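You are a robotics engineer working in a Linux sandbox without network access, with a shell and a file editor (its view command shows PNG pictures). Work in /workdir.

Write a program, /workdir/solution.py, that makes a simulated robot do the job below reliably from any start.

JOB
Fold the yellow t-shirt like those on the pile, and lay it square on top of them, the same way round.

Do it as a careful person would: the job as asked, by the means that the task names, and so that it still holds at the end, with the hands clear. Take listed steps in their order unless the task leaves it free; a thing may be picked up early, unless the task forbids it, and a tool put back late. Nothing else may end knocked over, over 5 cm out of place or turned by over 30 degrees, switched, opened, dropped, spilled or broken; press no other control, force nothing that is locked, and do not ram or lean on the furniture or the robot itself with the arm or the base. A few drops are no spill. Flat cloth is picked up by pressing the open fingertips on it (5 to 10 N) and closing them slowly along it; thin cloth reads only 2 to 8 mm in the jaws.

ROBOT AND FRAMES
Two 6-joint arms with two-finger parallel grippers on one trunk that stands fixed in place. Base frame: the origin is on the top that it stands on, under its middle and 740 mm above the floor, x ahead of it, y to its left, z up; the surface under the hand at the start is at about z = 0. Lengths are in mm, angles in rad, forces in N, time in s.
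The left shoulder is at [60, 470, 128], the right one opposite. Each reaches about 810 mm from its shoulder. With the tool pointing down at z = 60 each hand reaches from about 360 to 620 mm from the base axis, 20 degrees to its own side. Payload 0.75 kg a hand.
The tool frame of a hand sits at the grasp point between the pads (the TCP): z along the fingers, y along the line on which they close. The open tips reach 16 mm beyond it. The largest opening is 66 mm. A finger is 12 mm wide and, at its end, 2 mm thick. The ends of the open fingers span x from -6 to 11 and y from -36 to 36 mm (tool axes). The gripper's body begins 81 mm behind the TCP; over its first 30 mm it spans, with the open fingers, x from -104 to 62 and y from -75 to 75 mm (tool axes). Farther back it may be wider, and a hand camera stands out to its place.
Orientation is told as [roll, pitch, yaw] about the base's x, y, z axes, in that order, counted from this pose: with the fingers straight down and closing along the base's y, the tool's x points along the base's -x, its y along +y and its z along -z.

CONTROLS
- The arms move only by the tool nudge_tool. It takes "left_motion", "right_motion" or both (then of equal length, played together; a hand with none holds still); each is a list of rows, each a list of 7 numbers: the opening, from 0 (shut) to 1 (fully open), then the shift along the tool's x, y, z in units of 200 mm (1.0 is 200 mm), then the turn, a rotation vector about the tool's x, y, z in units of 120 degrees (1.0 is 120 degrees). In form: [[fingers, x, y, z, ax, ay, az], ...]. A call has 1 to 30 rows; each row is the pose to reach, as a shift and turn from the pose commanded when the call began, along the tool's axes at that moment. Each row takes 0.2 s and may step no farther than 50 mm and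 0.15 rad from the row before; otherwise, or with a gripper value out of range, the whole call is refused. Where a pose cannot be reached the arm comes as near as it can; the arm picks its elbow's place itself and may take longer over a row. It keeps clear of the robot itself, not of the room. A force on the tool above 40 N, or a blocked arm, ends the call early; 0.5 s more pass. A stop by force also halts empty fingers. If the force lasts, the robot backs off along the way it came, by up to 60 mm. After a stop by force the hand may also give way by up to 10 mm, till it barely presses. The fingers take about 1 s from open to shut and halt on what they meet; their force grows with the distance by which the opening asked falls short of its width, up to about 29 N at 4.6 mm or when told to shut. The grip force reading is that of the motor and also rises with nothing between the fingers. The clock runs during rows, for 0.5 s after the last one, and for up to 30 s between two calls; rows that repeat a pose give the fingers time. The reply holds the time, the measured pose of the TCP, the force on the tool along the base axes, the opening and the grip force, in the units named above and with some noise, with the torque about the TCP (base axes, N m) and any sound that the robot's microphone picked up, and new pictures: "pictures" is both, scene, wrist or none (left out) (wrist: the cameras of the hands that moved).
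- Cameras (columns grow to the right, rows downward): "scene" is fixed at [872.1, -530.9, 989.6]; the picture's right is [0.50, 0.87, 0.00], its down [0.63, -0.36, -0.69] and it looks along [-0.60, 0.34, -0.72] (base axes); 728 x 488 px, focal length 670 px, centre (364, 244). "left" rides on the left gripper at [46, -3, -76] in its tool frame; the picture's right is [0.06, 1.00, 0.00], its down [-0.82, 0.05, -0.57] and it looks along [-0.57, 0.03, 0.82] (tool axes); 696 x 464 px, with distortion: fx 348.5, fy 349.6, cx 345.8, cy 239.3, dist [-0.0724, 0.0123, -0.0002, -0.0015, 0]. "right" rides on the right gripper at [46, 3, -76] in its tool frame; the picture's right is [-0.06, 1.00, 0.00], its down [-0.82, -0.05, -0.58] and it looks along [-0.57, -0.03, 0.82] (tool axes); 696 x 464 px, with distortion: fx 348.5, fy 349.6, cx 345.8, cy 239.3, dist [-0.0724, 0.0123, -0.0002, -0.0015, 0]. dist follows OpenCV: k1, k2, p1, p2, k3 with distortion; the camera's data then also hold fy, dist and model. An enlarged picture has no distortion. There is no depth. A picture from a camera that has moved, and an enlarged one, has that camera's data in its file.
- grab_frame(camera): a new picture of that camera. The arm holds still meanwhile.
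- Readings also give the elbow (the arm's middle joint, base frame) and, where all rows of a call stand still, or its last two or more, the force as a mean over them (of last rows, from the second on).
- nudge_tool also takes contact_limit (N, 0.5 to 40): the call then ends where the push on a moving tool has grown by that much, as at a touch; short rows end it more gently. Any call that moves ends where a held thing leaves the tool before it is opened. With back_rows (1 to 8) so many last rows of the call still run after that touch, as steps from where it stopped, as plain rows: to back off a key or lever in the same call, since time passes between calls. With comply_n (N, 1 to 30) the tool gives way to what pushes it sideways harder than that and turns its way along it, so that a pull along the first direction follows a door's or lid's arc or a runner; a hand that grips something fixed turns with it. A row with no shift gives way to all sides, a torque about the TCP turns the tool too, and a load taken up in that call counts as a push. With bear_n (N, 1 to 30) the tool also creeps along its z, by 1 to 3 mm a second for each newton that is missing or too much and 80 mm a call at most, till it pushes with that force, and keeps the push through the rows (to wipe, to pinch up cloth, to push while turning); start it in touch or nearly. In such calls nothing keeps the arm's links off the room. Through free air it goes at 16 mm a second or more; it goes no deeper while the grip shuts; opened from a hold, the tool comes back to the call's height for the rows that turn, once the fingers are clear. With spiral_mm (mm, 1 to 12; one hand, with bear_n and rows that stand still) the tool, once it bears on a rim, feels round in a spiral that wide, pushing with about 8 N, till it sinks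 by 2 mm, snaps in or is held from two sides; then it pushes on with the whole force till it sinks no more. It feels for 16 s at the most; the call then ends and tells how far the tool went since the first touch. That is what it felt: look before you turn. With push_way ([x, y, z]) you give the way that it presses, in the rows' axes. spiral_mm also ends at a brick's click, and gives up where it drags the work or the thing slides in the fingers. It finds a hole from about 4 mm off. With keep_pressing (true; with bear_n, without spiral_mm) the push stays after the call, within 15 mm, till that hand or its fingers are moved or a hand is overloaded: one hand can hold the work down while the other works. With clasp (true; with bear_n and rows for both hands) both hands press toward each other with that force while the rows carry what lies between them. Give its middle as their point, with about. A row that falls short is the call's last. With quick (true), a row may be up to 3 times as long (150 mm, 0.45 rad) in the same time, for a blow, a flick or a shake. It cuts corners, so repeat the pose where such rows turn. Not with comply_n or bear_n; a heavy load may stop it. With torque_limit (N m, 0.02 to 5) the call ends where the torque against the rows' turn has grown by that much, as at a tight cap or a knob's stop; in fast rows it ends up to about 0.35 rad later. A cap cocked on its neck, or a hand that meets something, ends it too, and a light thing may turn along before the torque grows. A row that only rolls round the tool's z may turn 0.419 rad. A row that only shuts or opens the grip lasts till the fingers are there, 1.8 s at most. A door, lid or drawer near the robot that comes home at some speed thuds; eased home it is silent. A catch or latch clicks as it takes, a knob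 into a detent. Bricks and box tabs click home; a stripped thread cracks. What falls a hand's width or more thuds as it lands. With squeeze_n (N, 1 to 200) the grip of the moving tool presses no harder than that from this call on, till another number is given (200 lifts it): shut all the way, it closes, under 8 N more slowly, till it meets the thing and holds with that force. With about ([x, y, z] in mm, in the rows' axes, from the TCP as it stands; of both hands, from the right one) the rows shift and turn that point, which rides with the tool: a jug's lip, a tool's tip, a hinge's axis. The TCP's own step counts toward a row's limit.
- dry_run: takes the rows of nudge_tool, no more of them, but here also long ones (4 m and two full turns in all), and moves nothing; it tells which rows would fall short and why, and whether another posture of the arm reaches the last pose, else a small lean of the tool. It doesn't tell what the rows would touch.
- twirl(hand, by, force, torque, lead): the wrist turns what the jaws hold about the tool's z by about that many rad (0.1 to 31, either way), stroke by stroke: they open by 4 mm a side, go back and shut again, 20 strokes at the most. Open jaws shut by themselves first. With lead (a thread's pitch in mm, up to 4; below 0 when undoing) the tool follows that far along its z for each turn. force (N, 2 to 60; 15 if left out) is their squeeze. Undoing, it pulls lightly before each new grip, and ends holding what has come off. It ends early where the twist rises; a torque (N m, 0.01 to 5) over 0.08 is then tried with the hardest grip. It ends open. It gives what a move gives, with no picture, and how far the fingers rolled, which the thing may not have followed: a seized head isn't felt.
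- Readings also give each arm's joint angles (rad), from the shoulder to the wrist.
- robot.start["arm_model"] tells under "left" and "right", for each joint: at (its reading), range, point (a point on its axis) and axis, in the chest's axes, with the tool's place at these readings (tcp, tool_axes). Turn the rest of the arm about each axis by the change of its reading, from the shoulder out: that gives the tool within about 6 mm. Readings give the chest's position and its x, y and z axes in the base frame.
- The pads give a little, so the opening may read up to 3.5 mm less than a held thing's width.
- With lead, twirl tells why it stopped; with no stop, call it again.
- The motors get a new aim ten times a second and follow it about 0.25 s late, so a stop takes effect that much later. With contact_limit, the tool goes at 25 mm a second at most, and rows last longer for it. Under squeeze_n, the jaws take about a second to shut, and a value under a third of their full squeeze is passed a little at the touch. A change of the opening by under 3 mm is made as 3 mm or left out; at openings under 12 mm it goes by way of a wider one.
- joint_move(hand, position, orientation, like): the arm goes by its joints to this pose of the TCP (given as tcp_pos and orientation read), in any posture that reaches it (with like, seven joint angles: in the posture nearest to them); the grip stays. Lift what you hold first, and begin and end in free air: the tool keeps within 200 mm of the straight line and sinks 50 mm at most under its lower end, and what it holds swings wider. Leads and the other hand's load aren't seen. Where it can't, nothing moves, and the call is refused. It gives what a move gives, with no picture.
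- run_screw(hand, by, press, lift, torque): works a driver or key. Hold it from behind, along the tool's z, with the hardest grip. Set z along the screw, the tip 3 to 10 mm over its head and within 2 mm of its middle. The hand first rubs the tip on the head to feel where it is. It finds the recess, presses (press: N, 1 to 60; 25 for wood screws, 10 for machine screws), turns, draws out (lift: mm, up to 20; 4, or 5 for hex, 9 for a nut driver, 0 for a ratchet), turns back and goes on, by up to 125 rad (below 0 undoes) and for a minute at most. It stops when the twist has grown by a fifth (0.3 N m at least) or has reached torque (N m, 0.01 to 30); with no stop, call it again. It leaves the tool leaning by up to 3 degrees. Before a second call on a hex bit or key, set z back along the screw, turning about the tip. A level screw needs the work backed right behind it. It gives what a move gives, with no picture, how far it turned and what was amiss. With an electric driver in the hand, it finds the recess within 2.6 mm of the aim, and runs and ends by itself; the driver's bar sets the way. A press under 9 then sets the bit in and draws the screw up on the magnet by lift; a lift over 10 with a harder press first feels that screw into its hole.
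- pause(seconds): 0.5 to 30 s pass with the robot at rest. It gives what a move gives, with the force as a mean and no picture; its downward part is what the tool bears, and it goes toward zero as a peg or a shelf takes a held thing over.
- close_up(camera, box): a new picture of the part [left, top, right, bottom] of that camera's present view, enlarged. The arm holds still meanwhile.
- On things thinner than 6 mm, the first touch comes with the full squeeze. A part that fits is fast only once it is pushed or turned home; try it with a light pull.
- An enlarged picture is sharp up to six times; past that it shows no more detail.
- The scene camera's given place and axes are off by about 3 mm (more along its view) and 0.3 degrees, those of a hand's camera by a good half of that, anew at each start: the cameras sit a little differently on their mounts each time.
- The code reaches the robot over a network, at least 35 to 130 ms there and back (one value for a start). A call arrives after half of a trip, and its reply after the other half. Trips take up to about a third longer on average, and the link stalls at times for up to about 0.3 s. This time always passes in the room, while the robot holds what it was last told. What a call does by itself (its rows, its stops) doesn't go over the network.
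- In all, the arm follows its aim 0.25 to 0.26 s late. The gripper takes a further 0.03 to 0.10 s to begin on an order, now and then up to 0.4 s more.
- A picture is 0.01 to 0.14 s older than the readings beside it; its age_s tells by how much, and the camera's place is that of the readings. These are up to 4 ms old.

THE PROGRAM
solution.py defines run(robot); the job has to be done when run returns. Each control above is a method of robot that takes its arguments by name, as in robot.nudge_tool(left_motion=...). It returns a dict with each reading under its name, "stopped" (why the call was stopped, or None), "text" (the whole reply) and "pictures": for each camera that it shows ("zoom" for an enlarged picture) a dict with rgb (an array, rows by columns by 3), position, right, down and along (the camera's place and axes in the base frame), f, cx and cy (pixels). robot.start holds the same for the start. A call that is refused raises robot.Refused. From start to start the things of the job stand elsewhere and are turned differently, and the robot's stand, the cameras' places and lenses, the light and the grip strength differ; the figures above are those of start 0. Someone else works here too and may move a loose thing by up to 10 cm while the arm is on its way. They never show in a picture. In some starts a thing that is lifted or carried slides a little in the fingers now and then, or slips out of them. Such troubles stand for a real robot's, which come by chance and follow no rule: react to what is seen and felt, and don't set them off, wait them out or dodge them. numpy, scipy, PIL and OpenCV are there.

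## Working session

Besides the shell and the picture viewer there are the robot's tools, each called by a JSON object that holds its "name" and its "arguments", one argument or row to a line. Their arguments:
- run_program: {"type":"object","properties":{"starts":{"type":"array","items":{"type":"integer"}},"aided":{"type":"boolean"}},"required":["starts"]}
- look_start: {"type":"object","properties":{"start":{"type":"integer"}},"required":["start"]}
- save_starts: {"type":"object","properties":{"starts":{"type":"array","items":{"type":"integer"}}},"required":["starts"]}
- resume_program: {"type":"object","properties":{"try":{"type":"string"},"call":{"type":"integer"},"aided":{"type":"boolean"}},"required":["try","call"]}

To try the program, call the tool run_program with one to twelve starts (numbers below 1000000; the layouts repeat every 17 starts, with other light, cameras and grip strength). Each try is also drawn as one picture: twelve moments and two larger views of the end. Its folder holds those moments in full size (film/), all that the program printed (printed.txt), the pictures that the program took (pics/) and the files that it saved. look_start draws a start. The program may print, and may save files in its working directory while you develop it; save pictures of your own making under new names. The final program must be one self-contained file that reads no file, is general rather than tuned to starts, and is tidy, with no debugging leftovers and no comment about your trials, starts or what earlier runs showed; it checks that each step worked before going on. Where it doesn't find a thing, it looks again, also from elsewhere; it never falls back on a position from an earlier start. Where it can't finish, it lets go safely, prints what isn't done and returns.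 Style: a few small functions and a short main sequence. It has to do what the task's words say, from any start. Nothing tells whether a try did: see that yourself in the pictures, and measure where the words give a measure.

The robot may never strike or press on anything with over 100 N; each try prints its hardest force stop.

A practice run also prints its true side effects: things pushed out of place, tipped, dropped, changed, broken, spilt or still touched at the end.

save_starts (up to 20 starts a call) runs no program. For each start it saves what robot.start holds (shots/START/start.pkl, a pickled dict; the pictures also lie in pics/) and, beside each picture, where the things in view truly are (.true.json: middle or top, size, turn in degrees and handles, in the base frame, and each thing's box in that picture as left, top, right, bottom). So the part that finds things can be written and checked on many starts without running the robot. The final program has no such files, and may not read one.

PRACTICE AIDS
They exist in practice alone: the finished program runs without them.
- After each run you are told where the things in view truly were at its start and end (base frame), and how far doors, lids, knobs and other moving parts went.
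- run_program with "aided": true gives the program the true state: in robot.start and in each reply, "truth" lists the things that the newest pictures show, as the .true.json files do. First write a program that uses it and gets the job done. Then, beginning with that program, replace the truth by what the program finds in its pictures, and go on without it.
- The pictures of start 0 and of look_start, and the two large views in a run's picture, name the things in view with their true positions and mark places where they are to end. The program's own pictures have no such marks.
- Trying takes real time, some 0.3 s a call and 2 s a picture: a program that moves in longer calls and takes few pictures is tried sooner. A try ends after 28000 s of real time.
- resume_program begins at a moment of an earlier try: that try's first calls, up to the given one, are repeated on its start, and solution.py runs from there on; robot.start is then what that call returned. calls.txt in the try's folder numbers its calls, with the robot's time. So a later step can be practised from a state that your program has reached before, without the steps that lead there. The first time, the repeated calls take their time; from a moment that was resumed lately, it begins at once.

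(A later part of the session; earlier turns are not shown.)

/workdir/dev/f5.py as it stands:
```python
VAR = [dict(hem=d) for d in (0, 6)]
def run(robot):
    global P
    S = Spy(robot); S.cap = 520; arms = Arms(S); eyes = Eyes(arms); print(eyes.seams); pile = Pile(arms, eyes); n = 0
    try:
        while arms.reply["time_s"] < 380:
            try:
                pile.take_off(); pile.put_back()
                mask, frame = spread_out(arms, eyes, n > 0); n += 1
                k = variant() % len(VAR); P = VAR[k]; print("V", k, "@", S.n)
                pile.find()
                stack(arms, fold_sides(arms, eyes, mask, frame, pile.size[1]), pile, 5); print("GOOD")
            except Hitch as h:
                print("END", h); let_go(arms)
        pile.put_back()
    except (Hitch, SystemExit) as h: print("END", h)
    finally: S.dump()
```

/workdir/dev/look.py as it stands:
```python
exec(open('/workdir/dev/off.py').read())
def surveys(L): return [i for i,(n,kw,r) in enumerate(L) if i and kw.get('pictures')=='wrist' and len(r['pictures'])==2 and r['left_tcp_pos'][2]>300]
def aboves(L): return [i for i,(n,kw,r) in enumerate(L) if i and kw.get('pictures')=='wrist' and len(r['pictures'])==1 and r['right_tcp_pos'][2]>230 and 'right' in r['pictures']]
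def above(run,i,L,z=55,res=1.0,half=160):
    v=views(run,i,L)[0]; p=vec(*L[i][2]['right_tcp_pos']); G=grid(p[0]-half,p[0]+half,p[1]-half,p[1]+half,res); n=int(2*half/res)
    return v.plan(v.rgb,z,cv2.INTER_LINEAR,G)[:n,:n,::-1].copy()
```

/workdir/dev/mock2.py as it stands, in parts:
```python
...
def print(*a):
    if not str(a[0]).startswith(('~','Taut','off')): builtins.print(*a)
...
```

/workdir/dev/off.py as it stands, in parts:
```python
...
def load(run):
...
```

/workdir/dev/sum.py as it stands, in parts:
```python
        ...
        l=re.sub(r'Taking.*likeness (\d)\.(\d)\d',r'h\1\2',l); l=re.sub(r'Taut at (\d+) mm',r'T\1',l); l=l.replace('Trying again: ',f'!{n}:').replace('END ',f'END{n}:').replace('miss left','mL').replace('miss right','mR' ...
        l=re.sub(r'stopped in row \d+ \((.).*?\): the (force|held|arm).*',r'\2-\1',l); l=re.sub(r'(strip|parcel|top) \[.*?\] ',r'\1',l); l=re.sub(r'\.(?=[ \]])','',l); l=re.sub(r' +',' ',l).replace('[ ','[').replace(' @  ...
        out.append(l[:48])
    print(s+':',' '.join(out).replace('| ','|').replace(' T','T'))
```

```bash
cd /workdir/dev; sed -i "s/l=re.sub(r'(strip|parcel|top)/l=l.replace('the folded shirt ','').replace(' and ','+'); l=re.sub(r'(strip|parcel|top)/; s/out.append(l\[:48\])/out.append(l[:60])/" sum.py; python3 sum.py 043; python3 stops.py 043; rm -f /tmp/m.png; python3 topm.py 043
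```

```text
600: |h00T294 |p h08UT293 |0.6 h09UT297 |1.2p h09T298 |0.5p V 1@74 strip[400 177] 0.02 0.99 [8, 6, 3, 9] n12 While pushing the pile: force-r top[234 206] 0.1 0.97 [7, 11, 3, 10] n2 off [-6 3 -7 18] [0 0 0 0] c0.04 top[233 204] 0.0 0.98 [8, 10, 4, 8] n5 off [-8 2 -11 11] [0 0 0 0] c0.09 GOOD |p h00T387 |h01T358 |p h10T308 |0.6p V 1@167 END
601: |h00 mRT307 |p h06UT298 |h00T324 |p h10UT300 |0.7p V 1@80 strip[419 172] 0.05 1.0 [9, 12, 4, 12] n12 While pushing the pile: force-r top[233 208] 0.0 0.96 [10, 6, 2, 12] n-20 off [-3 9 0 26] [0 0 0 0] c0.21 END115:is not of the pile's size+is off the pile's edges+doe mR |h00T404 |p h00T375 |h02T227 |h02 END
602: |h00T382 |p h00T428 |h00T319 |1.2p h07UT290 |0.8p V 1@67 END70:force-l |0.8p h08 !76:force-l |0.7p V 1@79 END83:force-l |1.1p h09T298 |0.8p V 0@98 END102:force-l |1.1p h09T299 |0.8p V 0@117 END120:force-l |0.9p h09 !125:force-l |0.8p V 1@128 END132:force-l |0.9p h09T305 |0.7p V 1@148 END151:force-l
603: |h00T361 |h10T288 |0.6p V 0@30 strip[424 213] 0.02 0.96 [13, 13, 3, 29] n22 top[231 218] 0.05 0.97 [11, 4, 3, 11] n18 off [-6 3 -9 28] [0 0 0 0] c0.26 END66:is not of the pile's size+is off the pile's edges+does |h00T351 |p h09UT248 |0.6p V 0@123 strip[414 192] -0.03 1.0 [10, 7, 5, 9] n16 END153:a hand fell short
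604: |h00T292 |p h09UT316 |0.5 h08U mLT320 |0.8p V 0@67 strip[418 177] 0.23 0.95 [33, 18, 3, 10] n2 END96:a hand fell short While opening the hands: a hand fell short While pushing the pile: force-r While pushing the pile: force-r While pushing the pile: force-r While pushing the pile: force-r !118:a hand fell short While opening the hands: a hand fell short !121:a hand fell short While opening the hands: a hand fell short !124:a hand fell short |p h00T423 |p h09UT292 |0.6p h09T296 |0.6p V 0@175 END
605: |h00T368 |p h00T357 |h09U mRT297 |1.4p h06T292 |0.7p V 0@72 strip[418 186] -0.21 0.99 [9, 20, 4, 12] n-3 top[232 193] 0.03 0.99 [6, 9, 2, 5] n-2 off [-5 1 -8 3] [0 0 0 0] c0.05 top[233 194] -0.02 0.99 [6, 9, 2, 6] n-4 off [-7 -1 -6 4] [0 0 0 0] c0.05 GOOD |p h00T280 |p h05T310 |3.2p h09U !158:held-r |h00T469 |h00 END
606: |h00 mLT270 |p h00T308 |4.0 h10T304 |0.4p V 0@45 strip[426 185] 0.02 0.99 [6, 3, 3, 6] n10 top[227 229] 0.0 0.96 [15, 6, 6, 6] n2 off [-8 -2 -23 24] [0 0 0 0] c0.05 END81:is not of the pile's size+is off the pile's edges+has  |h00 mRT331 |h04T267 |2.0p h09UT302 |0.7p V 0@157 strip[418 169] 0.07 1.0 [8, 10, 2, 18] n3 END
607: |h00T304 |p h00T442 |h09T276 |3.3p h01T324 |h09T268 |1.2p h10T284 |0.6p V 0@79 strip[421 199] -0.12 0.97 [27, 7, 4, 20] n7 top[234 218] 0.1 0.97 [8, 17, 7, 11] n7 off [-9 2 -21 20] [0 0 0 0] c0.08 END115:is not of the pile's size+has something sticking out |h00T391 |p h04T298 |1.7p h02T269 |h02T262 END
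608: |h00 mRT314 |h04T281 |2.2p h09T286 |0.8p V 1@48 strip[393 171] -0.03 0.99 [11, 5, 3, 14] n-3 top[229 221] -0.05 0.97 [9, 8, 4, 9] n-34 off [-2 10 -19 27] [0 0 0 0] c0.08 END84:is not of the pile's size+is off the pile's edges+does |h00T330 |p h00T363 |h10UT293 |0.8p V 1@156 strip[401 169] 0.23 0.99 [22, 9, 15, 19] n2 END
609: |h00T265 |p h04T484 |h00T242 |h00 mRT286 !61:the cloth slipped from a hand |p h00T350 |h08 mLT318 |0.5p V 0@97 strip[421 180] 0.05 0.99 [5, 4, 4, 15] n4 top[235 231] 0.0 0.95 [17, 4, 2, 12] n-39 off [-3 16 -21 32] [0 0 0 0] c0.11 END133:is not of the pile's size+is off the pile's edges+has |h00T437 |p h00T404 |h00T436 |h08 END
610: |h00T389 |p h00T368 |h09UT305 |0.3p V 1@59 strip[410 186] 0.07 0.98 [11, 3, 3, 14] n8 top[228 236] 0.1 0.94 [23, 9, 5, 7] n-23 off [-3 5 -19 41] [0 0 0 0] c0.07 END95:is not of the pile's size+is off the pile's edges+has  |h00T335 |p h05UT239 |p h02T333 |h00T423 |p h09 END
611: |h00T388 |p h00T438 |h00T322 |2.2p h06UT280 |1.8p h00T426 |h09T303 |0.6p V 1@92 strip[422 188] -0.03 0.99 [4, 3, 2, 11] n3 top[237 215] 0.09 0.97 [12, 8, 2, 5] ninf off [-8 2 -17 14] [0 0 0 0] c0.05 END128:is not of the pile's size+does not show its collar in |h00T313 |h02T281 |p h09U END
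600 95 r 20/20 tips [ 316 -301    7] z [ 0  4 -9] q [  2   0  24   6   8 -18] other [200 209 412] F[ 2  1 -1]
601 101 r 11/11 tips [ 317 -291    5] z [ 0  4 -9] q [  2   0  24   6   7 -18] other [204 207 415] F[ 1  0 -1]
602 70 l 4/4 tips [191 -53 -18] z [ 0 -4 -9] q [13  5 16  2  6 -4] other [584 -61  21] F[-1  3  0]
602 76 l 1/2 tips [187 159  -8] z [  0   0 -10] q [12  2 21  0  8 -4] other [217 -99  18] F[ 3 -2  4]
602 83 l 1/2 tips [196 -48  -8] z [ 0 -4 -9] q [13  5 16  1  6 -3] other [582 -44  24] F[ 2 -1  2]
602 102 l 1/2 tips [192 -72 -22] z [ 0 -4 -9] q [13  5 15  2  7 -4] other [574 -84  24] F[ 0  0 -1]
602 120 l 4/4 tips [175 -71 -23] z [ 0 -4 -9] q [13  5 16  2  7 -5] other [ 563 -105   20] F[-3  4  0]
602 125 l 4/4 tips [183 157  -8] z [  0   0 -10] q [12  2 21  0  8 -4] other [ 195 -124   18] F[0 1 3]
602 132 l 1/2 tips [169 -57 -12] z [-1 -4 -9] q [13  5 16  3  7 -5] other [562 -99  22] F[ 1 -6  2]
602 151 l 4/4 tips [194 -75 -19] z [ 0 -4 -9] q [13  6 15  2  7 -4] other [570 -92  21] F[0 1 2]
603 152 l 22/26 tips [ 501 -175  276] z [ 6 -8  1] q [ 10   8   8  13   1 -19] other [ 490 -308  298] the arm can't take that pose from this posture; sh
603 153 l 1/19 tips [ 498 -174  281] z [ 5 -8  1] q [ 10   8   8  16   1 -21] other [ 494 -311  298] the arm can't take that pose from this posture; sh
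603 155 l 1/2 tips [480 150  50] z [  0  -2 -10] q [  6   6  13   3  11 -11] other [488 -66  62] the arm can't take that pose from this posture; sh
604 94 l 3/4 tips [328  78 -16] z [ 4 -5 -8] q [  9   3  22  15   0 -18] other [357 -13  22] the arm can't take that pose from this posture; sh
604 96 l 1/21 tips [330  83  22] z [ 3 -6 -8] q [ 10   3  22  18   0 -22] other [352 -17  23] the arm can't take that pose from this posture; sh
604 98 l 1/5 tips [330  78  32] z [ 4 -6 -8] q [  9   3  22  18   0 -22] other [348 -23  25] the arm can't take that pose from this posture; sh
604 101 r 14/14 tips [307 -74  26] z [ 0 -4 -9] q [11  6 10 -2 17 -6] other [331  90  27] F[ 0 -2  1]
604 104 r 14/14 tips [301 -76  29] z [ 0 -4 -9] q [11  6 10 -2 17 -6] other [333  93  26] F[-1 -4  0]
604 107 r 14/14 tips [302 -78  30] z [ 0 -4 -9] q [11  6 11 -2 17 -6] other [334  96  25] F[-2 -4 -1]
604 110 r 14/14 tips [302 -77  30] z [ 0 -4 -9] q [11  6 11 -2 16 -5] other [335  99  22] F[-1 -7 32]
604 118 l 1/25 tips [336  79  62] z [ 4 -6 -7] q [  9   3  22  19   0 -20] other [ 319 -331  412] the arm can't take that pose from this posture; sh
604 120 l 1/5 tips [341  88  34] z [ 4 -5 -7] q [  9   3  22  18   0 -20] other [ 318 -331  413] the arm can't take that pose from this posture; sh
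604 121 l 1/25 tips [341  88  59] z [ 4 -5 -7] q [  9   3  22  17   0 -19] other [ 318 -331  413] the arm can't take that pose from this posture; sh
604 123 l 1/5 tips [341  89  35] z [ 4 -5 -7] q [  9   3  22  16   0 -17] other [ 318 -331  413] the arm can't take that pose from this posture; sh
604 124 l 1/25 tips [341  89  63] z [ 4 -5 -7] q [  9   2  22  14   0 -16] other [ 318 -332  414] the arm can't take that pose from this posture; sh
```

View /tmp/m.png

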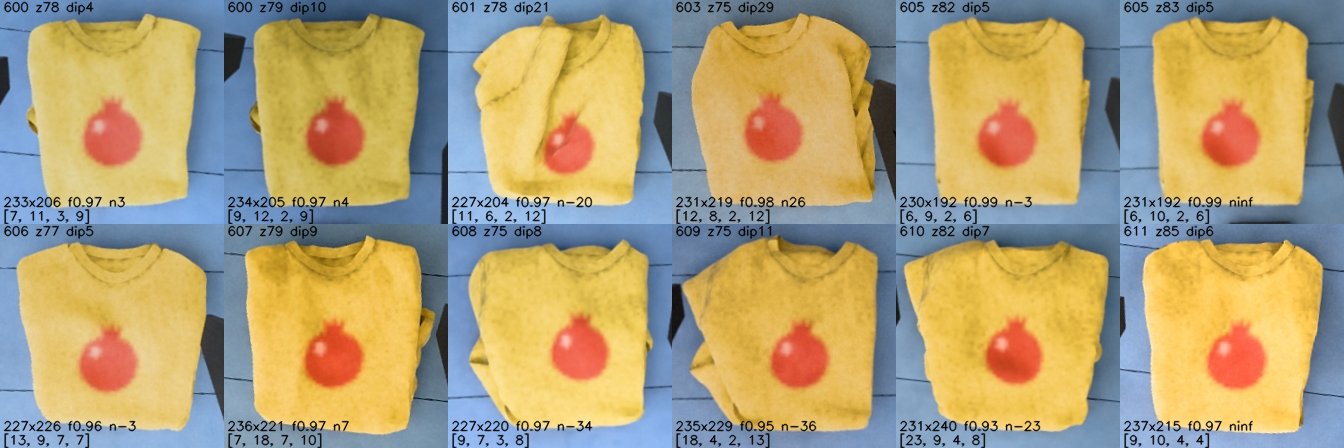

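```bash
cd /workdir/dev
grep -E "^(69|70|75|76|78|81|82|83|100|101|102) " ../runs/043_start602/log.txt | cut -c1-330; grep -E "^(68|69) " ../runs/042_start500/log.txt | cut -c1-330; grep -E "^(33|34|35|36) " ../runs/043_start603/log.txt | cut -c1-200; python3 - <<'E'
import pickle,numpy as np
L=pickle.load(open('/workdir/runs/043_start602/log.pkl','rb'))
print(np.round(np.array(L[70][1]['left_motion'])[:,1:4]*200).tolist()); print(L[70][2]['text'][:900])
E
```

```text
69 nudge t=195.2 w=1060 | l26 [203, -40, 58] F[0, -1, 3] g33.1/0 | r26 [572, -70, 51] F[-9, -7, 0] g31.1/0 pictures=wrist
70 nudge t=197.0 w=1068 | l4 [198, -39, 27] F[-1, 3, 0] g33.1/0 | r4 [584, -61, 21] F[10, 10, 4] g28.3/0 !! stops so far: 1, the hardest at 47 N / stopped in row 4 (left hand): the force on the tool passed its limit at 47 N (the readings are from after the stop); the commanded pose is now the measured one
75 nudge t=210.3 w=1111 | l4 [190, 155, 20] F[-3, 9, 32] g32.2/2 | r4 [211, -99, 17] F[0, -4, 15] g33.8/0 !! stops so far: 1, the hardest at 47 N
76 nudge t=211.3 w=1120 | l2 [189, 154, 20] F[3, -2, 4] g2.3/32 | r2 [217, -99, 18] F[1, 1, 5] g5.2/7 !! stops so far: 2, the hardest at 47 N / stopped in row 1 (left hand): the force on the tool passed its limit at 45 N (the readings are from after the stop); the commanded pose is now the measured one
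78 nudge t=214.8 w=1140 | l5 [185, 155, 126] F[0, -1, -4] g59.8/0 | r5 [214, -101, 126] F[-1, 1, -5] g59.2/0 !! stops so far: 2, the hardest at 47 N
81 nudge t=231.1 w=1158 | l26 [196, -47, 52] F[1, -1, 2] g32.8/0 | r26 [570, -56, 47] F[-11, -10, -1] g31.5/0 pictures=wrist !! stops so far: 2, the hardest at 47 N
82 nudge t=233.3 w=1166 | l4 [194, -44, 26] F[-1, 14, 29] g32.9/1 | r4 [582, -45, 21] F[5, 3, 12] g29.3/0 !! stops so far: 2, the hardest at 47 N
83 nudge t=234.3 w=1175 | l2 [195, -46, 26] F[2, -1, 2] g2.2/33 | r2 [582, -44, 24] F[-9, -10, 0] g3.4/11 !! stops so far: 3, the hardest at 47 N / stopped in row 1 (left hand): the force on the tool passed its limit at 43 N (the readings are from after the stop); the commanded pose is now the measured one
100 nudge t=285.0 w=1387 | l26 [195, -58, 57] F[1, 1, 4] g33.5/0 | r26 [567, -92, 56] F[-9, -8, -1] g30.2/0 pictures=wrist !! stops so far: 3, the hardest at 47 N
101 nudge t=287.2 w=1398 | l4 [191, -60, 26] F[-3, 21, 30] g34.0/2 | r4 [575, -86, 21] F[-2, -1, 10] g29.2/0 !! stops so far: 3, the hardest at 47 N
102 nudge t=288.0 w=1405 | l2 [190, -60, 27] F[0, 0, -1] g21.4/2 | r2 [574, -84, 24] F[-3, -2, 0] g3.1/32 !! stops so far: 4, the hardest at 47 N / stopped in row 1 (left hand): the force on the tool passed its limit at 46 N (the readings are from after the stop); the commanded pose is now the measured one
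68 nudge t=181.4 w=1024 | l26 [189, -38, 55] F[1, 0, 3] g33.5/0 | r26 [550, -87, 53] F[-10, -8, -1] g30.0/0 pictures=wrist
69 nudge t=183.0 w=1032 | l4 [191, -43, 29] F[0, 0, 1] g33.5/0 | r4 [558, -80, 21] F[8, 6, 3] g30.0/0 !! stops so far: 1, the hardest at 40 N / stopped in row 4 (left hand): the force on the tool passed its limit at 40 N (the readings are from after the stop); the commanded pose is now the measured one
33 nudge t=90.5 w=500 | l4 [187, -69, 18] F[-1, 3, 15] g32.0/0 | r4 [571, -64, 20] F[-10, -8, 9] g29.4/1
34 nudge t=96.3 w=538 | l2 [197, -68, 18] F[2, 1, 14] g2.0/33 | r2 [573, -66, 20] F[-2, -3, 10] g3.6/11
35 nudge t=101.1 w=570 | l19 [196, -97, 38] F[0, 0, 1] g2.0/33 | r19 [576, -89, 35] F[8, 8, 0] g3.3/10
36 nudge t=101.9 w=576 | l1 [196, -98, 31] F[-3, 14, 0] g2.0/33 | r1 [575, -89, 29] F[7, 8, 1] g3.3/10
[[6.0, -3.0, 16.0], [13.0, -6.0, 31.0], [19.0, -9.0, 47.0], [19.0, -9.0, 47.0]]
time_s: 197.0
left_tcp_pos: [198.3, -39.4, 26.7]
left_orientation: [0.021, -0.41, -1.564]
left_wrist_force: [-0.7, 2.9, 0.2]
left_torque: [-0.22, -0.02, 0.01]
left_finger_gap: 33.1
left_grasp_force: 0.4
left_joint angles: [1.269, 0.489, 0.0, 1.625, 0.162, 0.634, -0.403]
left_elbow: [118.0, 284.9, 365.1]
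right_tcp_pos: [583.8, -60.9, 21.3]
right_orientation: [0.009, -0.518, -0.037]
right_wrist_force: [10.0, 10.5, 4.4]
right_torque: [-0.1, 0.11, -0.05]
right_finger_gap: 28.3
right_grasp_force: 0.2
right_joint angles: [0.768, 1.075, 0.0, 0.576, -0.396, 1.141, 0.906]
right_elbow: [270.0, -267.1, 218.1]
left joints allow a turn about the tool's z of: [2.618, -3.491]
right joints allow a turn about the tool's z of: [2.094, -3.84]
chest position: [0.0, -0.0, 128.0]
chest axes: [[1.0, 0.0, 0.0001], [0.0, 1.0, 0.0], [-0.0001, 0.0, 1.0]]
stops so far: 1, the hardest at 47 N
stopped in row 4 (left 
```

```bash
cd /workdir/dev; ls; wc -l core.py vision.py shapes.py hands.py unfold.py fold.py main.py f5.py dbg.py variant.py; cat core.py
```

```text
b.sh
cmd.py
core.py
dbg.py
ed.py
edges.py
f1.py
f2.py
f3.py
f4.py
f5.py
f6.py
f7.py
fold.py
hands.py
hem.py
hemtest.py
lg.sh
lock
look.py
main.py
masks.pkl
masks023.pkl
masks_023.pkl
masks_024.pkl
masks_031.pkl
mk.py
mock.py
mock2.py
mockrun.py
mont.py
off.py
old
pin.py
rows.py
sc.py
shapes.py
st.py
stops.py
strip.py
sum.py
sum.sh
sv.py
tk.py
topm.py
tops.py
toptruth.py
tv.py
unfold.py
variant.py
vision.py
wid.py
  267 core.py
  144 vision.py
  172 shapes.py
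  152 hands.py
  126 unfold.py
  202 fold.py
   28 main.py
   17 f5.py
   30 dbg.py
    8 variant.py
 1146 total
import cv2
import numpy as np
from scipy import ndimage, optimize
from scipy.spatial.transform import Rotation

ATTEMPTS, ROUNDS = 10, 20  # of the whole job, and of spreading the shirt out in each
PATIENCE = 2000  # s, after which no new attempt is begun
HANDS = ("left", "right")
SIDE = {"left": 1.0, "right": -1.0}
FINGERS_DOWN = np.diag([-1.0, 1.0, -1.0])
UPPER_ARM, FOREARM, WRIST_TO_TIPS, TCP_TO_TIPS = 305.9, 300.0, 216.0, 16.0
HULL = np.array([(x, y, z) for x, y in ((-104, 0), (-50, 0), (0, -75), (0, 75), (62, 0)) for z in (-81, -120)]
                + [(x, y, z) for x, y in ((-35, 0), (35, 0), (0, -35), (0, 35)) for z in (-170, -216)] + [(0, 0, 0)])


class Hitch(Exception):
    """A step did not go as it should."""


# ---------------------------------------------------------------- geometry

def vec(*a):
    return np.array(a, float)


def norm(v):
    return float(np.linalg.norm(v))


def unit(v):
    return v / (np.linalg.norm(v, axis=-1, keepdims=True) + 1e-9)


def rot(v):
    return cv2.Rodrigues(v)[0]


def rotvec(m):
    return Rotation.from_matrix(m).as_rotvec()


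def at(xy, z):
    return vec(xy[0], xy[1], z)


def angle(v):
    return np.arctan2(v[1], v[0])


def way(a):
    return vec(np.cos(a), np.sin(a))


def wrap(a, period=2 * np.pi):
    return (a + period / 2) % period - period / 2


class Frame:
    """A level frame: an origin, and a turn from the base's axes."""

    def __init__(self, origin, turn):
        self.origin, self.turn = np.array(origin, float), turn
        self.axes = np.array([way(turn), way(turn + np.pi / 2)])

    def world(self, points):
        return self.origin + np.asarray(points, float) @ self.axes

    def local(self, points):
        return (points - self.origin) @ self.axes.T


# ---------------------------------------------------------------- arms

def shoulder(hand):
    return vec(60, 470 * SIDE[hand], 128)


def heading(hand, p):
    return angle(p[:2] - shoulder(hand)[:2])


def joints(hand, tips, axes):
    """Joint angles for a pose of the fingertips, or None where the wrist is out of reach."""
    w = tips - WRIST_TO_TIPS * axes[:, 2] - shoulder(hand)
    span = norm(w)
    if not 170 < span < 605:
        return None
    bend = np.arccos((span ** 2 - UPPER_ARM ** 2 - FOREARM ** 2) / (2 * UPPER_ARM * FOREARM))
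    lean = np.arctan2(np.hypot(w[0], w[1]), w[2]) - np.arctan2(FOREARM * np.sin(bend), UPPER_ARM + FOREARM * np.cos(bend))
    m = (rot(vec(0, 0, angle(w))) @ rot(vec(0, lean + bend, 0))).T @ axes
    return vec(angle(w), lean - 0.197, bend + 0.197, np.arctan2(m[1, 2], m[0, 2]),
               np.arccos(np.clip(m[2, 2], -1, 1)), np.arctan2(m[2, 1], -m[2, 0]))


def tool_axes(yaw, lean):
    """Fingers down and turned by yaw, the tips then swung toward the level vector lean by its length."""
    return rot(vec(lean[1], -lean[0], 0)) @ rot(vec(0, 0, yaw)) @ FINGERS_DOWN


def stretched(hand, p, yaw, lean):
    """The lean, with as little added outward as brings p within reach."""
    out = way(heading(hand, p))

    def fits(extra):
        q = joints(hand, p, tool_axes(yaw, lean + extra * out))
        return q is not None and q[2] > 0.52 + 0.25 * np.clip(p[2] / 150, 0, 1) and q[4] < 2.0

    if fits(0):
        return lean
    high = next((t for t in np.arange(0.1, 2.3, 0.1) if fits(t)), None)
    if high is None:
        d = p - shoulder(hand)
        return out * np.arctan2(np.hypot(d[0], d[1]), -d[2])
    low = high - 0.1
    for _ in range(5):
        mid = (low + high) / 2
        low, high = (low, mid) if fits(mid) else (mid, high)
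    return lean + high * out


def eased(hand, p, yaw, lean):
    """The nearest lean that reaches p, keeps the wrist off the trunk and does not make it flip over."""
    wrist = p - WRIST_TO_TIPS * tool_axes(yaw, lean)[:, 2] - shoulder(hand)
    lean = lean - vec(max(0.28 * abs(wrist[1]) - wrist[0], 0) / WRIST_TO_TIPS, 0)
    out, across = Frame((0, 0), heading(hand, p)).axes
    q = joints(hand, p, tool_axes(yaw, stretched(hand, p, yaw, (lean @ out) * out)))
    room = 0 if q is None else 1.3 * max(q[4] * np.cos(q[3]), 0)
    return stretched(hand, p, yaw, (lean @ out) * out + np.clip(lean @ across, -room, room) * across)


def clearance(rows):
    """How near the bodies of the two hands come to each other in these rows."""
    hulls = [np.array([p + HULL @ axes.T for p, axes, _ in part]) for part in rows.values()]
    return np.linalg.norm(hulls[0][:, :, None] - hulls[1][:, None], axis=-1).min() if len(hulls) == 2 else np.inf


class Aim:
    """Where a hand is to be: place of the fingertips, yaw, lean of the fingers and opening (0 to 1)."""

    def __init__(self, p, yaw, lean=(0, 0), grip=0.0):
        self.p, self.yaw, self.lean, self.grip = np.array(p, float), yaw, np.array(lean, float), grip

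    def but(self, **changes):
        return Aim(**{**vars(self), **changes})

    def high(self, z):
        return self.but(p=at(self.p, z))

    def toward(self, other, t):
        return Aim(**{k: v + t * (vars(other)[k] - v) for k, v in vars(self).items()})

    def pose(self, hand):
        """Place and axes of the TCP."""
        axes = tool_axes(self.yaw, eased(hand, self.p, self.yaw, self.lean))
        return self.p - TCP_TO_TIPS * axes[:, 2], axes


class Arms:
    """Moves the hands along lists of aims and keeps track of what they were last told."""

    def __init__(self, robot):
        self.robot, self.reply = robot, robot.start
        self.aim, self.told = {}, {}
        for hand in HANDS:
            self.resync(hand, 1.0 if self.gap(hand) > 15 else 0.0)

    def gap(self, hand):
        return self.reply[hand + "_finger_gap"]

    def read(self, hand):
        turn = Rotation.from_euler("xyz", self.reply[hand + "_orientation"]).as_matrix()
        return vec(*self.reply[hand + "_tcp_pos"]), turn @ FINGERS_DOWN

    def tips(self, hand):
        p, axes = self.read(hand)
        return p + TCP_TO_TIPS * axes[:, 2]

    def resync(self, hand, grip):
        """Takes the readings for what the hand was told."""
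        p, axes = self.told[hand] = self.read(hand)
        lean = unit(axes[:2, 2]) * np.arccos(np.clip(-axes[2, 2], -1, 1))
        upright = rot(vec(-lean[1], lean[0], 0)) @ axes
        yaw = heading(hand, p) + wrap(angle(-upright[:, 0]) - heading(hand, p))
        self.aim[hand] = Aim(self.tips(hand), yaw, lean, grip)

    def adopt(self, hand, share):
        """Lets the command lead the hand's later aims by this share of what it lags now."""
        p, axes = self.told[hand]
        self.told[hand] = (p + share * (self.read(hand)[0] - p), axes)

    def settle(self, hands):
        """Reckons the next move from where the hands are, so that it makes up for their lag."""
        for hand in hands:
            self.adopt(hand, 1.0)
            self.aim[hand] = self.aim[hand].but(p=self.tips(hand))

    def rows(self, paths, step, turn=0.14):
        """Cuts the paths into rows of even pace that both hands play together."""
        dense = {hand: [(*self.told[hand], self.aim[hand])] for hand in paths}
        for k in range(max(len(path) for path in paths.values())):
            ends = {h: (dense[h][-1][2], path[min(k, len(path) - 1)]) for h, path in paths.items()}
            n = 1 + int(max(norm(b.p - a.p) / 8 + (abs(b.yaw - a.yaw) + norm(b.lean - a.lean)) / 0.04 for a, b in ends.values()))
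            for hand, (a, b) in ends.items():
                dense[hand] += [(*c.pose(hand), c) for c in (a.toward(b, t) for t in np.arange(1, n + 1) / n)]
        cost = np.max([[max(norm(b[0] - a[0]) / step, norm(rotvec(a[1].T @ b[1])) / turn, 1e-4)
                        for a, b in zip(d, d[1:])] for d in dense.values()], axis=0)
        clock = np.r_[0, np.cumsum(cost)]
        count = int(np.ceil(clock[-1]))
        rows = {hand: [] for hand in paths}
        for s in np.interp(np.arange(1, count + 1) * clock[-1] / count, clock, np.arange(len(clock))):
            i = min(int(s), len(clock) - 2)
            for hand, d in dense.items():
                (p, axes, a), (q, later, b), t = d[i], d[i + 1], s - i
                rows[hand].append((p + t * (q - p), axes @ rot(t * rotvec(axes.T @ later)), a.toward(b, t)))
        return rows

    def play(self, rows, pictures="none", learn=0.3, **options):
        """Sends the rows; a call that is stopped or falls short is a hitch."""
        count = len(next(iter(rows.values())))
        for i in range(0, count, 30):
            motions = {}
            for hand, part in rows.items():
                p0, axes0 = self.told[hand]
                motions[hand + "_motion"] = [
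                    np.r_[np.clip(a.grip, 0, 1), axes0.T @ (p - p0) / 200, rotvec(axes0.T @ axes) / np.radians(120)].tolist()
                    for p, axes, a in part[i:i + 30]]
            try:
                self.reply = self.robot.nudge_tool(**motions, pictures=pictures if i + 30 >= count else "none", **options)
            except self.robot.Refused as refusal:
                raise Hitch(f"a move was refused: {refusal}")
            ends = {hand: part[i:i + 30][-1] for hand, part in rows.items()}
            short = "out of reach" in self.reply["text"]
            if self.reply["stopped"] or short and any(norm(self.read(h)[0] - end[0]) > 30 for h, end in ends.items()):
                for hand, part in rows.items():
                    self.resync(hand, part[i][2].grip)
                raise Hitch(self.reply["stopped"] or "a hand fell short")
            for hand, (p, axes, aim) in ends.items():
                self.told[hand], self.aim[hand] = self.read(hand) if short else (p, axes), aim
                self.adopt(hand, learn)

    def move(self, paths, step=46.0, rest=0, **options):
        rows = self.rows(paths, step)
        self.play({hand: part + part[-1:] * rest for hand, part in rows.items()}, **options)

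    def travel(self, paths, **options):
        """Moves empty hands: together, or one after the other where they would come too near."""
        orders = [paths]
        if len(paths) == 2:
            orders += [{a: paths[a], b: [self.aim[b]] * len(paths[a]) + paths[b]} for a, b in (HANDS, HANDS[::-1])]
        self.move(max(orders, key=lambda order: min(clearance(self.rows(order, 46.0)), 55)), **options)

    def grip(self, hands, opening):
        self.play({h: [(*self.told[h], self.aim[h].but(grip=opening))] * 2 for h in hands}, learn=0)

    def part(self, force):
        """Lets the hands creep apart for a while, till they pull with that force."""
        push = self.told["left"][1].T @ vec(0, 1, 0)
        self.play({h: [(*self.told[h], self.aim[h])] * 7 for h in HANDS}, bear_n=force, push_way=push.tolist(), learn=0)
        for hand in HANDS:
            self.told[hand] = (self.read(hand)[0], self.told[hand][1])
            self.aim[hand] = self.aim[hand].but(p=self.tips(hand))

    def pressure(self, hand):
        return self.reply[hand + "_wrist_force"][2]

    def holds(self, hand):
        return self.aim[hand].grip == 0 and self.gap(hand) > 1.0
```

```bash
cd /workdir/dev; cat hands.py
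```

```text
# ---------------------------------------------------------------- looking

class Eyes:
    """Looks at the table with the hand cameras."""

    def __init__(self, arms):
        self.arms = arms
        pictures = arms.robot.start["pictures"]
        self.seams = level([View(pictures[hand]) for hand in HANDS], find_seams(View(pictures["scene"])), loose=True)
        self.pile_edge = -240.0

    def views(self, aims):
        arms = self.arms
        arms.travel({h: [arms.aim[h].high(max(arms.aim[h].p[2], 120)), aim] for h, aim in aims.items()}, rest=1, pictures="wrist")
        views = [View(arms.reply["pictures"][hand]) for hand in aims]
        level(views, self.seams)
        return views

    def shirt(self, z=4.0):
        """The shirt's mask; also notes where its print shows and where the pile begins."""
        for x, y, spread in ((200, 0, 200), (260, 120, 230), (260, -150, 230)):
            views = self.views({h: Aim(vec(x, y + spread * SIDE[h], 395), -0.25 * SIDE[h], (-0.15, 0), 1.0) for h in HANDS})
            mask, pile = blob(painted(views, (YELLOW, RED), z)), blob(painted(views, (GREEN,), PILE_TOP - 14))
            if pile is not None:
                self.pile_edge = np.percentile(GRID[pile][:, 1], 99) + 10
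            if mask is not None:
                red = painted(views, (RED,), z) & mask
                self.print_shows = area(red) > 1200
                self.chest = np.median(GRID[red if self.print_shows else mask], axis=0)
                return mask
        raise Hitch("the yellow shirt is not to be seen")

    def from_above(self, place):
        """The right hand's view straight down on that place."""
        yaw = min(np.pi, heading("right", place - vec(100, 0)) + 2.8)
        return self.views({"right": Aim(at(place, 400), yaw, -0.5 * way(yaw), 1.0)})[0]


# ---------------------------------------------------------------- handling cloth

PILE_TOP = 42.0


def pinch_aim(hand, p, yaw, lean, opening):
    """A hand set on p with both fingertips level, turned and leaning as little more than asked as reach needs; None if out of reach."""
    if norm(p - shoulder(hand)[:2]) > 760:
        return None
    options = [(abs(d) + 0.7 * abs(tip - lean), yaw + d, tip) for d in np.arange(-16, 17) / 10 for tip in np.r_[lean, np.arange(-8, 9) / 10] if tip >= lean or not lean]
    for _, turned, tip in sorted(options):
        turned = heading(hand, p) + wrap(turned - heading(hand, p))
        q = joints(hand, at(p, 8), tool_axes(turned, tip * way(turned)))
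        if q is not None and abs(q[0]) < 1.3 and q[1] < 1.2 and q[2] > 0.53 and q[4] * np.cos(q[3]) > 0.3 and abs(q[5]) < 2.8:
            return Aim(at(p, 0), turned, tip * way(turned), opening)
    return None


def press(arms, aims, z):
    """Presses the fingertips on what lies under them, with about 7 N. The arms are stiffer near their shoulders."""
    arms.settle(aims)
    give = {h: (norm(aim.p[:2] - shoulder(h)[:2]) / 575) ** 1.4 / 1.2 for h, aim in aims.items()}
    for depth, force in ((1, 9), (3, 13), (6, 16)):
        arms.move({h: [aim.high(z - depth - force * give[h])] for h, aim in aims.items()}, step=20, rest=1, learn=0)
        aims = {h: aim for h, aim in aims.items() if arms.pressure(h) < 7.5}
        if not aims:
            break


def pinch(arms, aims, mask, z=0.0):
    """Takes the cloth with each hand; one that comes away empty tries again, nearer to the cloth's middle."""
    if None in aims.values():
        raise Hitch("the cloth is out of reach")
    arms.travel({h: [aim.high(z + 105), aim.high(z + 34)] for h, aim in aims.items()}, rest=1, pictures="wrist")
    aims, shifts = dict(aims), {}
    for hand, aim in aims.items():
        shifts[hand], fit = drift(View(arms.reply["pictures"][hand]), mask, aim.p[:2], z + 5)
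        print(f"~drift {hand} {shifts[hand]} {fit:.2f}")  # dev
        if fit < 0.5:
            raise Hitch("the shirt is no longer where it was seen")
        aims[hand] = aim.but(p=aim.p + at(shifts[hand], 0))
    for _ in range(3):
        press(arms, aims, z)
        arms.grip(aims, 0.0)
        aims = {h: aim.but(p=aim.p + at(10 * unit(GRID[mask].mean(0) - aim.p[:2]), 0), grip=aim.grip + 0.1) for h, aim in aims.items() if not arms.holds(h)}
        if not aims:
            return shifts
        print("miss", *aims)  # dev
        arms.grip(aims, 0.6)
        arms.move({h: [arms.aim[h].high(z + 60), aim.high(z + 34)] for h, aim in aims.items()}, rest=1)
    raise Hitch("a pinch missed the cloth")


def check_hold(arms):
    if not all(arms.holds(hand) for hand in HANDS):
        raise Hitch("the cloth slipped from a hand")


def set_down(arms, paths, step):
    """Carries the cloth along the paths, and makes up for what the hands lag at the end."""
    arms.move({h: path[:-1] + [path[-1].high(path[-1].p[2] + 14)] for h, path in paths.items()}, step=step)
    arms.settle(paths)
    arms.move({h: path[-1:] for h, path in paths.items()}, learn=0)
    print("~down", {h: (arms.tips(h) - paths[h][-1].p).round().tolist() for h in paths})  # dev
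    check_hold(arms)


def release(arms, wipes):
    """Opens the hands and draws each off along its wipe, which lays over what it had pinched up."""
    arms.grip(wipes, 0.3)
    arms.move({h: [arms.aim[h].but(p=arms.aim[h].p + at(wipe + more * unit(wipe), up), grip=grip)
                   for more, up, grip in ((0, 2, 0.3), (14, 26, 0.7), (16, 70, 0.8))] for h, wipe in wipes.items()}, step=15)


def inward_lean(width):
    """How far two hands have to lean to get that close together."""
    return float(np.clip((250 - width) / 200, 0, 0.65))


def abreast(middle, turn, width, z, lean=0.0):
    """Both hands on a line, which lies along y at turn 0, closing across it."""
    left = way(turn + np.pi / 2)
    return {h: Aim(at(middle + SIDE[h] * left * width / 2, z), turn - SIDE[h] * np.pi / 2, -SIDE[h] * left * max(lean, inward_lean(width))) for h in HANDS}


def by_hand(stations):
    return {hand: [station[hand] for station in stations] for hand in HANDS}


def carry(arms, stations, **options):
    arms.move(by_hand(stations), **options)


def span(arms):
    """Middle, turn and length of the line between the hands."""
    left, right = (arms.tips(hand)[:2] for hand in HANDS)
    return (left + right) / 2, wrap(angle(left - right) - np.pi / 2), norm(left - right)


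def let_go(arms):
    """Sets down whatever hangs from the hands, and opens them."""
    try:
        if any(arms.holds(h) and arms.tips(h)[2] > 90 for h in HANDS):
            width = np.clip(span(arms)[2], 200, 330)
            carry(arms, [abreast(vec(x, 50), 0, width, z) for x, z in ((300, max(arms.tips("left")[2], 330)), (480, 50))], step=35)
    except Hitch as hitch:
        print("While setting the shirt down:", hitch)
    try:
        arms.grip(HANDS, 0.9)
        arms.move({h: [arms.aim[h].high(max(arms.aim[h].p[2], 120))] for h in HANDS}, step=25)
    except Hitch as hitch:
        print("While opening the hands:", hitch)
```

```bash
cd /workdir/dev; cat fold.py
```

```text
# ---------------------------------------------------------------- folding

def tuck_side(arms, mask, frame, own, half, drag):
    """Lifts the shirt by both ends of a line half mm from its middle, and lays it down on the side that hangs from it."""
    other, flip, out = HANDS[own == "left"], vec(1, SIDE[own]), SIDE[own] * frame.axes[1]
    points = frame.local(GRID[mask]) * flip
    top, bottom = (edge(points, 0, half - 5, half + 5, sense) for sense in (1, -1))
    pinch(arms, {own: pinch_aim(own, frame.world(vec(top - 14, half) * flip), frame.turn, 0, 0.45),
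                 other: pinch_aim(other, frame.world(vec(bottom + 8, half - P["hem"]) * flip), frame.turn + SIDE[own] * 1.5, 0.4, 0.5)}, mask)
    ways = (-10, drag / 2 - 60, drag - 150, drag - 115, drag - 65, drag - 15, drag)
    paths = {}
    for hand, pull, heights in ((own, 3, (45, 130, 185, 155, 95, 35, 14)), (other, -3, (45, 120, 155, 98, 48, 24, 14))):
        start = arms.aim[hand].but(p=at(arms.tips(hand)[:2] + pull * frame.axes[0], 0))
        rolled = start if hand == own else start.but(lean=-0.6 * out)
        paths[hand] = [start.toward(rolled, roll).but(p=at(start.p[:2] + y * out, z))
                       for y, z, roll in zip(ways, heights, (0, 0.5, 1, 1, 0.9, 0.6, 0.6))]
    set_down(arms, paths, 25)
    release(arms, dict.fromkeys(HANDS, vec(0, 0)))


def show(name, box):  # dev
    print(name, box.frame.origin.round(), box.size.round(), round(box.frame.turn, 2), round(box.fill, 2), [round(box.jut(a, s)) for a, s in ((1, 1), (1, -1), (0, -1), (0, 1))], f"n{neck(box.points):.0f}")  # dev
  # dev
  # dev
def middle_line(mask, frame, half_hem, chest):
    """The frame from the middle of the hem toward the neck, reckoned from the shirt's left side."""
    hem = frame.world((70, edge(frame.local(GRID[mask]), 1, 40, 100) - half_hem))
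    rough = Frame(hem, angle(chest - hem))
    aside = neck(rough.local(GRID[mask]))
    print("~line", round(half_hem), round(aside, 1))  # dev
    along = unit(rough.world((350, aside if abs(aside) < 60 else 0)) - hem)
    return Frame(hem - 70 * along, angle(along))


def fold_sides(arms, eyes, mask, frame, width):
    """Tucks both sides under, leaving that width; gives the box round the strip. The folds bulge, so they are set further in."""
    half_hem = section(frame.local(GRID[mask]), 40, 100)[1] / 2
    for hand, drag in (("right", np.clip(frame.origin[1] + 5, 5, 70)), ("left", 6)):
        frame = middle_line(mask, frame, half_hem, eyes.chest)
        tuck_side(arms, mask, frame, hand, width / 2 - 15, drag)
        mask = eyes.shirt(8)
    strip = Box(mask)
    show("strip", strip)  # dev
    if strip.size[0] < 350 or not -40 < strip.size[1] - width < 25 or strip.fill < 0.85 or abs(neck(strip.points)) > 28:
        raise Hitch("the sides did not fold under evenly")
    return strip


# ---------------------------------------------------------------- stacking

ROUNDED_OFF = vec(16, 11)  # what a folded shirt's rounded corners and its neck take off its box


def green(view):
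    return painted([view], (GREEN,), PILE_TOP - 14)


def yellow(view):
    return painted([view], (YELLOW, RED), PILE_TOP + 11)


class Pile:
    """The folded shirts. Only the right hand reaches their place, so they are pushed nearer for a while."""

    def __init__(self, arms, eyes):
        self.arms, self.eyes = arms, eyes
        self.frame = self.home = None
        self.topped = False

    def find(self, place=None):
        """Looks for the pile, and round about if it isn't there."""
        if place is None:
            place = self.frame.origin if self.frame else vec(340, self.eyes.pile_edge - 95)
        others = [place + vec(0, -170), place + vec(0, 170), place + vec(130, 0)]
        for _ in range(6):
            view = self.eyes.from_above(np.clip(place, (280, -560), (460, -100)))
            mask = blob(green(view) | (yellow(view) & self.topped))
            if mask is not None:
                box = Box(mask)
                if norm(box.frame.origin - place) < 30:
                    self.mask, self.frame = mask, Frame(box.frame.world((4, 0)), box.frame.turn)
                    self.size = self.size if self.topped else box.size + ROUNDED_OFF
                    show("~pile", box)  # dev
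                    return
                place = box.frame.origin
            elif others:
                place = others.pop(0)
        raise Hitch("the pile is not to be seen")

    def push(self, goal, z):
        """One push sideways, with the right hand's open fingertips against the lowest shirt."""
        arms, sense = self.arms, np.sign(goal.origin[1] - self.frame.origin[1])

        def beside(frame, gap, z):
            p = frame.world((-4, -sense * (self.size[1] / 2 + 2 + gap)))
            return Aim(at(p, z), frame.turn + np.pi / 2, 0.4 * sense * frame.axes[1], 1.0)

        arms.move({"right": [beside(self.frame, 30, 150), beside(self.frame, 30, 30)]})
        arms.settle(["right"])
        arms.move({"right": [beside(self.frame, 25, z)]})
        arms.move({"right": [beside(self.frame, 0, z), beside(goal, 0, z)]}, step=15)
        arms.move({"right": [beside(goal, 30, z + 6)]})

    def slide(self, goal):
        """Pushes till the pile lies there; a push that rubs on the table is made again, a little higher."""
        heights = [15, 17, 20, 23, 17]
        while abs(goal.origin[1] - self.frame.origin[1]) > 22:
            if not heights:
                raise Hitch("the pile does not slide to where it is pushed")
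            try:
                self.push(goal, heights.pop(0))
            except Hitch as hitch:
                print("While pushing the pile:", hitch)
            self.find(goal.origin)

    def bring(self, y):
        self.find()
        self.home = self.home or self.frame
        self.slide(Frame((self.home.origin[0], y), self.home.turn))

    def put_back(self):
        if self.home:
            self.slide(self.home)

    def inspect(self, slack):
        """Makes sure that the yellow shirt lies neatly on top. slack (mm) is how near to the limits it may come."""
        view = self.eyes.from_above(self.frame.origin)
        mask = blob(yellow(view))
        if mask is None:
            raise Hitch("the shirt is not on the pile")
        top, both = Box(mask), blob(mask | green(view))
        sides, outer = (np.percentile(self.frame.local(GRID[m]), (0.3, 99.7), axis=0) for m in (mask, both))
        show("top", top)  # dev
        print("off", (sides - np.outer((-0.5, 0.5), self.size)).T.round().ravel(), (outer - sides).T.round().ravel(), f"c{creases(view, top, PILE_TOP + 18):.2f}")  # dev
        faults = {"is not of the pile's size": np.abs(top.size - self.size).max() > 25 - slack,
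                  "is off the pile's edges": max(np.abs(np.abs(sides) - self.size / 2).max(), np.abs(outer - sides).max() + 5) > 25 - slack / 2,
                  "is not square": top.fill < 0.92,
                  "has something sticking out": max(top.jut(1, 1), top.jut(1, -1), top.jut(0, -1), top.jut(0, 1) - 7) > 15 - slack / 2,
                  "does not show its collar in the middle": abs(neck(top.points)) > 22 - slack or area(painted([view], (RED,), PILE_TOP + 20) & mask) < 1200,
                  "is not smooth": creases(view, top, PILE_TOP + 18) > 0.13}
        if any(faults.values()):
            raise Hitch("the folded shirt " + " and ".join(fault for fault, found in faults.items() if found))

    def take_off(self):
        """Lifts the yellow shirt off the pile, if it lies there, and draws it down on the table."""
        arms = self.arms
        for _ in range(4 * self.topped):
            mask = yellow(self.eyes.from_above(self.frame.origin))
            on_pile = GRID[mask & np.all(np.abs(self.frame.local(GRID)) < self.size / 2 - 15, axis=-1)]
            if len(on_pile) < 100:
                self.topped = False
                return self.find()
            aim = pinch_aim("right", min(on_pile, key=lambda p: norm(p - self.frame.world((65, 55)))), 0.0, 0, 0.6)
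            arms.move({"left": [Aim(vec(230, 380, 380), -0.25, grip=1.0)]})
            pinch(arms, {"right": aim}, mask, PILE_TOP + 5)
            arms.move({"right": [Aim(p, 0.6) for p in (at(self.frame.origin, 490), vec(220, 40, 470), vec(420, 40, 30))]}, step=30)
            release(arms, {"right": vec(20, 0)})
        if self.topped:
            raise Hitch("the shirt does not come off the pile")


def at_corners(frame, x, half, z, opening=0.0):
    """Both hands over a folded shirt, half mm to either side of the frame's x axis."""
    return {h: Aim(at(frame.world((x, SIDE[h] * half)), z), frame.turn - SIDE[h] * np.pi / 2, -SIDE[h] * lean * frame.axes[1], opening)
            for h, lean in zip(HANDS, (0.75, 0.42))}


def lay_on_pile(arms, strip, pile):
    """Lifts the strip by both ends of a line across it, so that it hangs double, and draws it down on the pile."""
    length = pile.size[0] + 8
    fold_x, end = edge(strip.points, 0, -80, 80) - length, pile.size[0] / 2
    (middle, width), (ahead, _) = (section(strip.points, fold_x + x - 20, fold_x + x + 20) for x in (0, 150))
    half = width / 2 - 32
    hover = at_corners(pile.frame, 30 - end, 75, PILE_TOP + 40, 0.75)
    arms.travel({h: [aim.high(170), aim] for h, aim in hover.items()}, rest=1, pictures="wrist")
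    found = {h: drift(View(arms.reply["pictures"][h]), pile.mask, pile.frame.world((-end + 15, SIDE[h] * 85)), PILE_TOP - 14, (GREEN,)) for h in HANDS}
    print("~hover", found)  # dev
    carry(arms, [{h: aim.high(150) for h, aim in hover.items()}])

    def over(x, z):
        return {h: aim.but(p=aim.p + at(found[h][0], 0)) for h, aim in at_corners(pile.frame, x, half, PILE_TOP + z).items()}

    frame = Frame(strip.frame.world(middle), strip.frame.turn + angle(ahead - middle))
    pinch(arms, at_corners(frame, 0, half, 0, 0.9), strip.mask, 3)
    pile.topped = True
    carry(arms, [at_corners(frame, 0, half, 110), at_corners(frame, 0, half, 280), over(end - 4, 2 * end + 20)], step=30, rest=3)
    set_down(arms, by_hand([over(end - 10, 2 * end - 30), over(end - 40, 2 * end - 57), over(92 - end, 70), over(21 - end, 16)]), 20)
    arms.grip(HANDS, 0.6)
    carry(arms, [{h: arms.aim[h].but(p=arms.aim[h].p + at(-26 * pile.frame.axes[0], 4)) for h in HANDS}], step=15)
    carry(arms, [{h: arms.aim[h].but(p=arms.aim[h].p + vec(0, 40 * SIDE[h], 70)) for h in HANDS}])
    arms.move({"left": [Aim(vec(250, 250, 300), -0.5, grip=1.0)]})


def stack(arms, strip, pile, slack):
    """Brings the pile within reach of both hands, lays the shirt on it and pushes it back to its place."""
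    pile.bring(min(-200, strip.frame.origin[1] - strip.size[1] / 2 - pile.size[1] / 2 - 28))
    lay_on_pile(arms, strip, pile)
    pile.inspect(slack)
    pile.put_back()
    pile.inspect(slack - 2)
```

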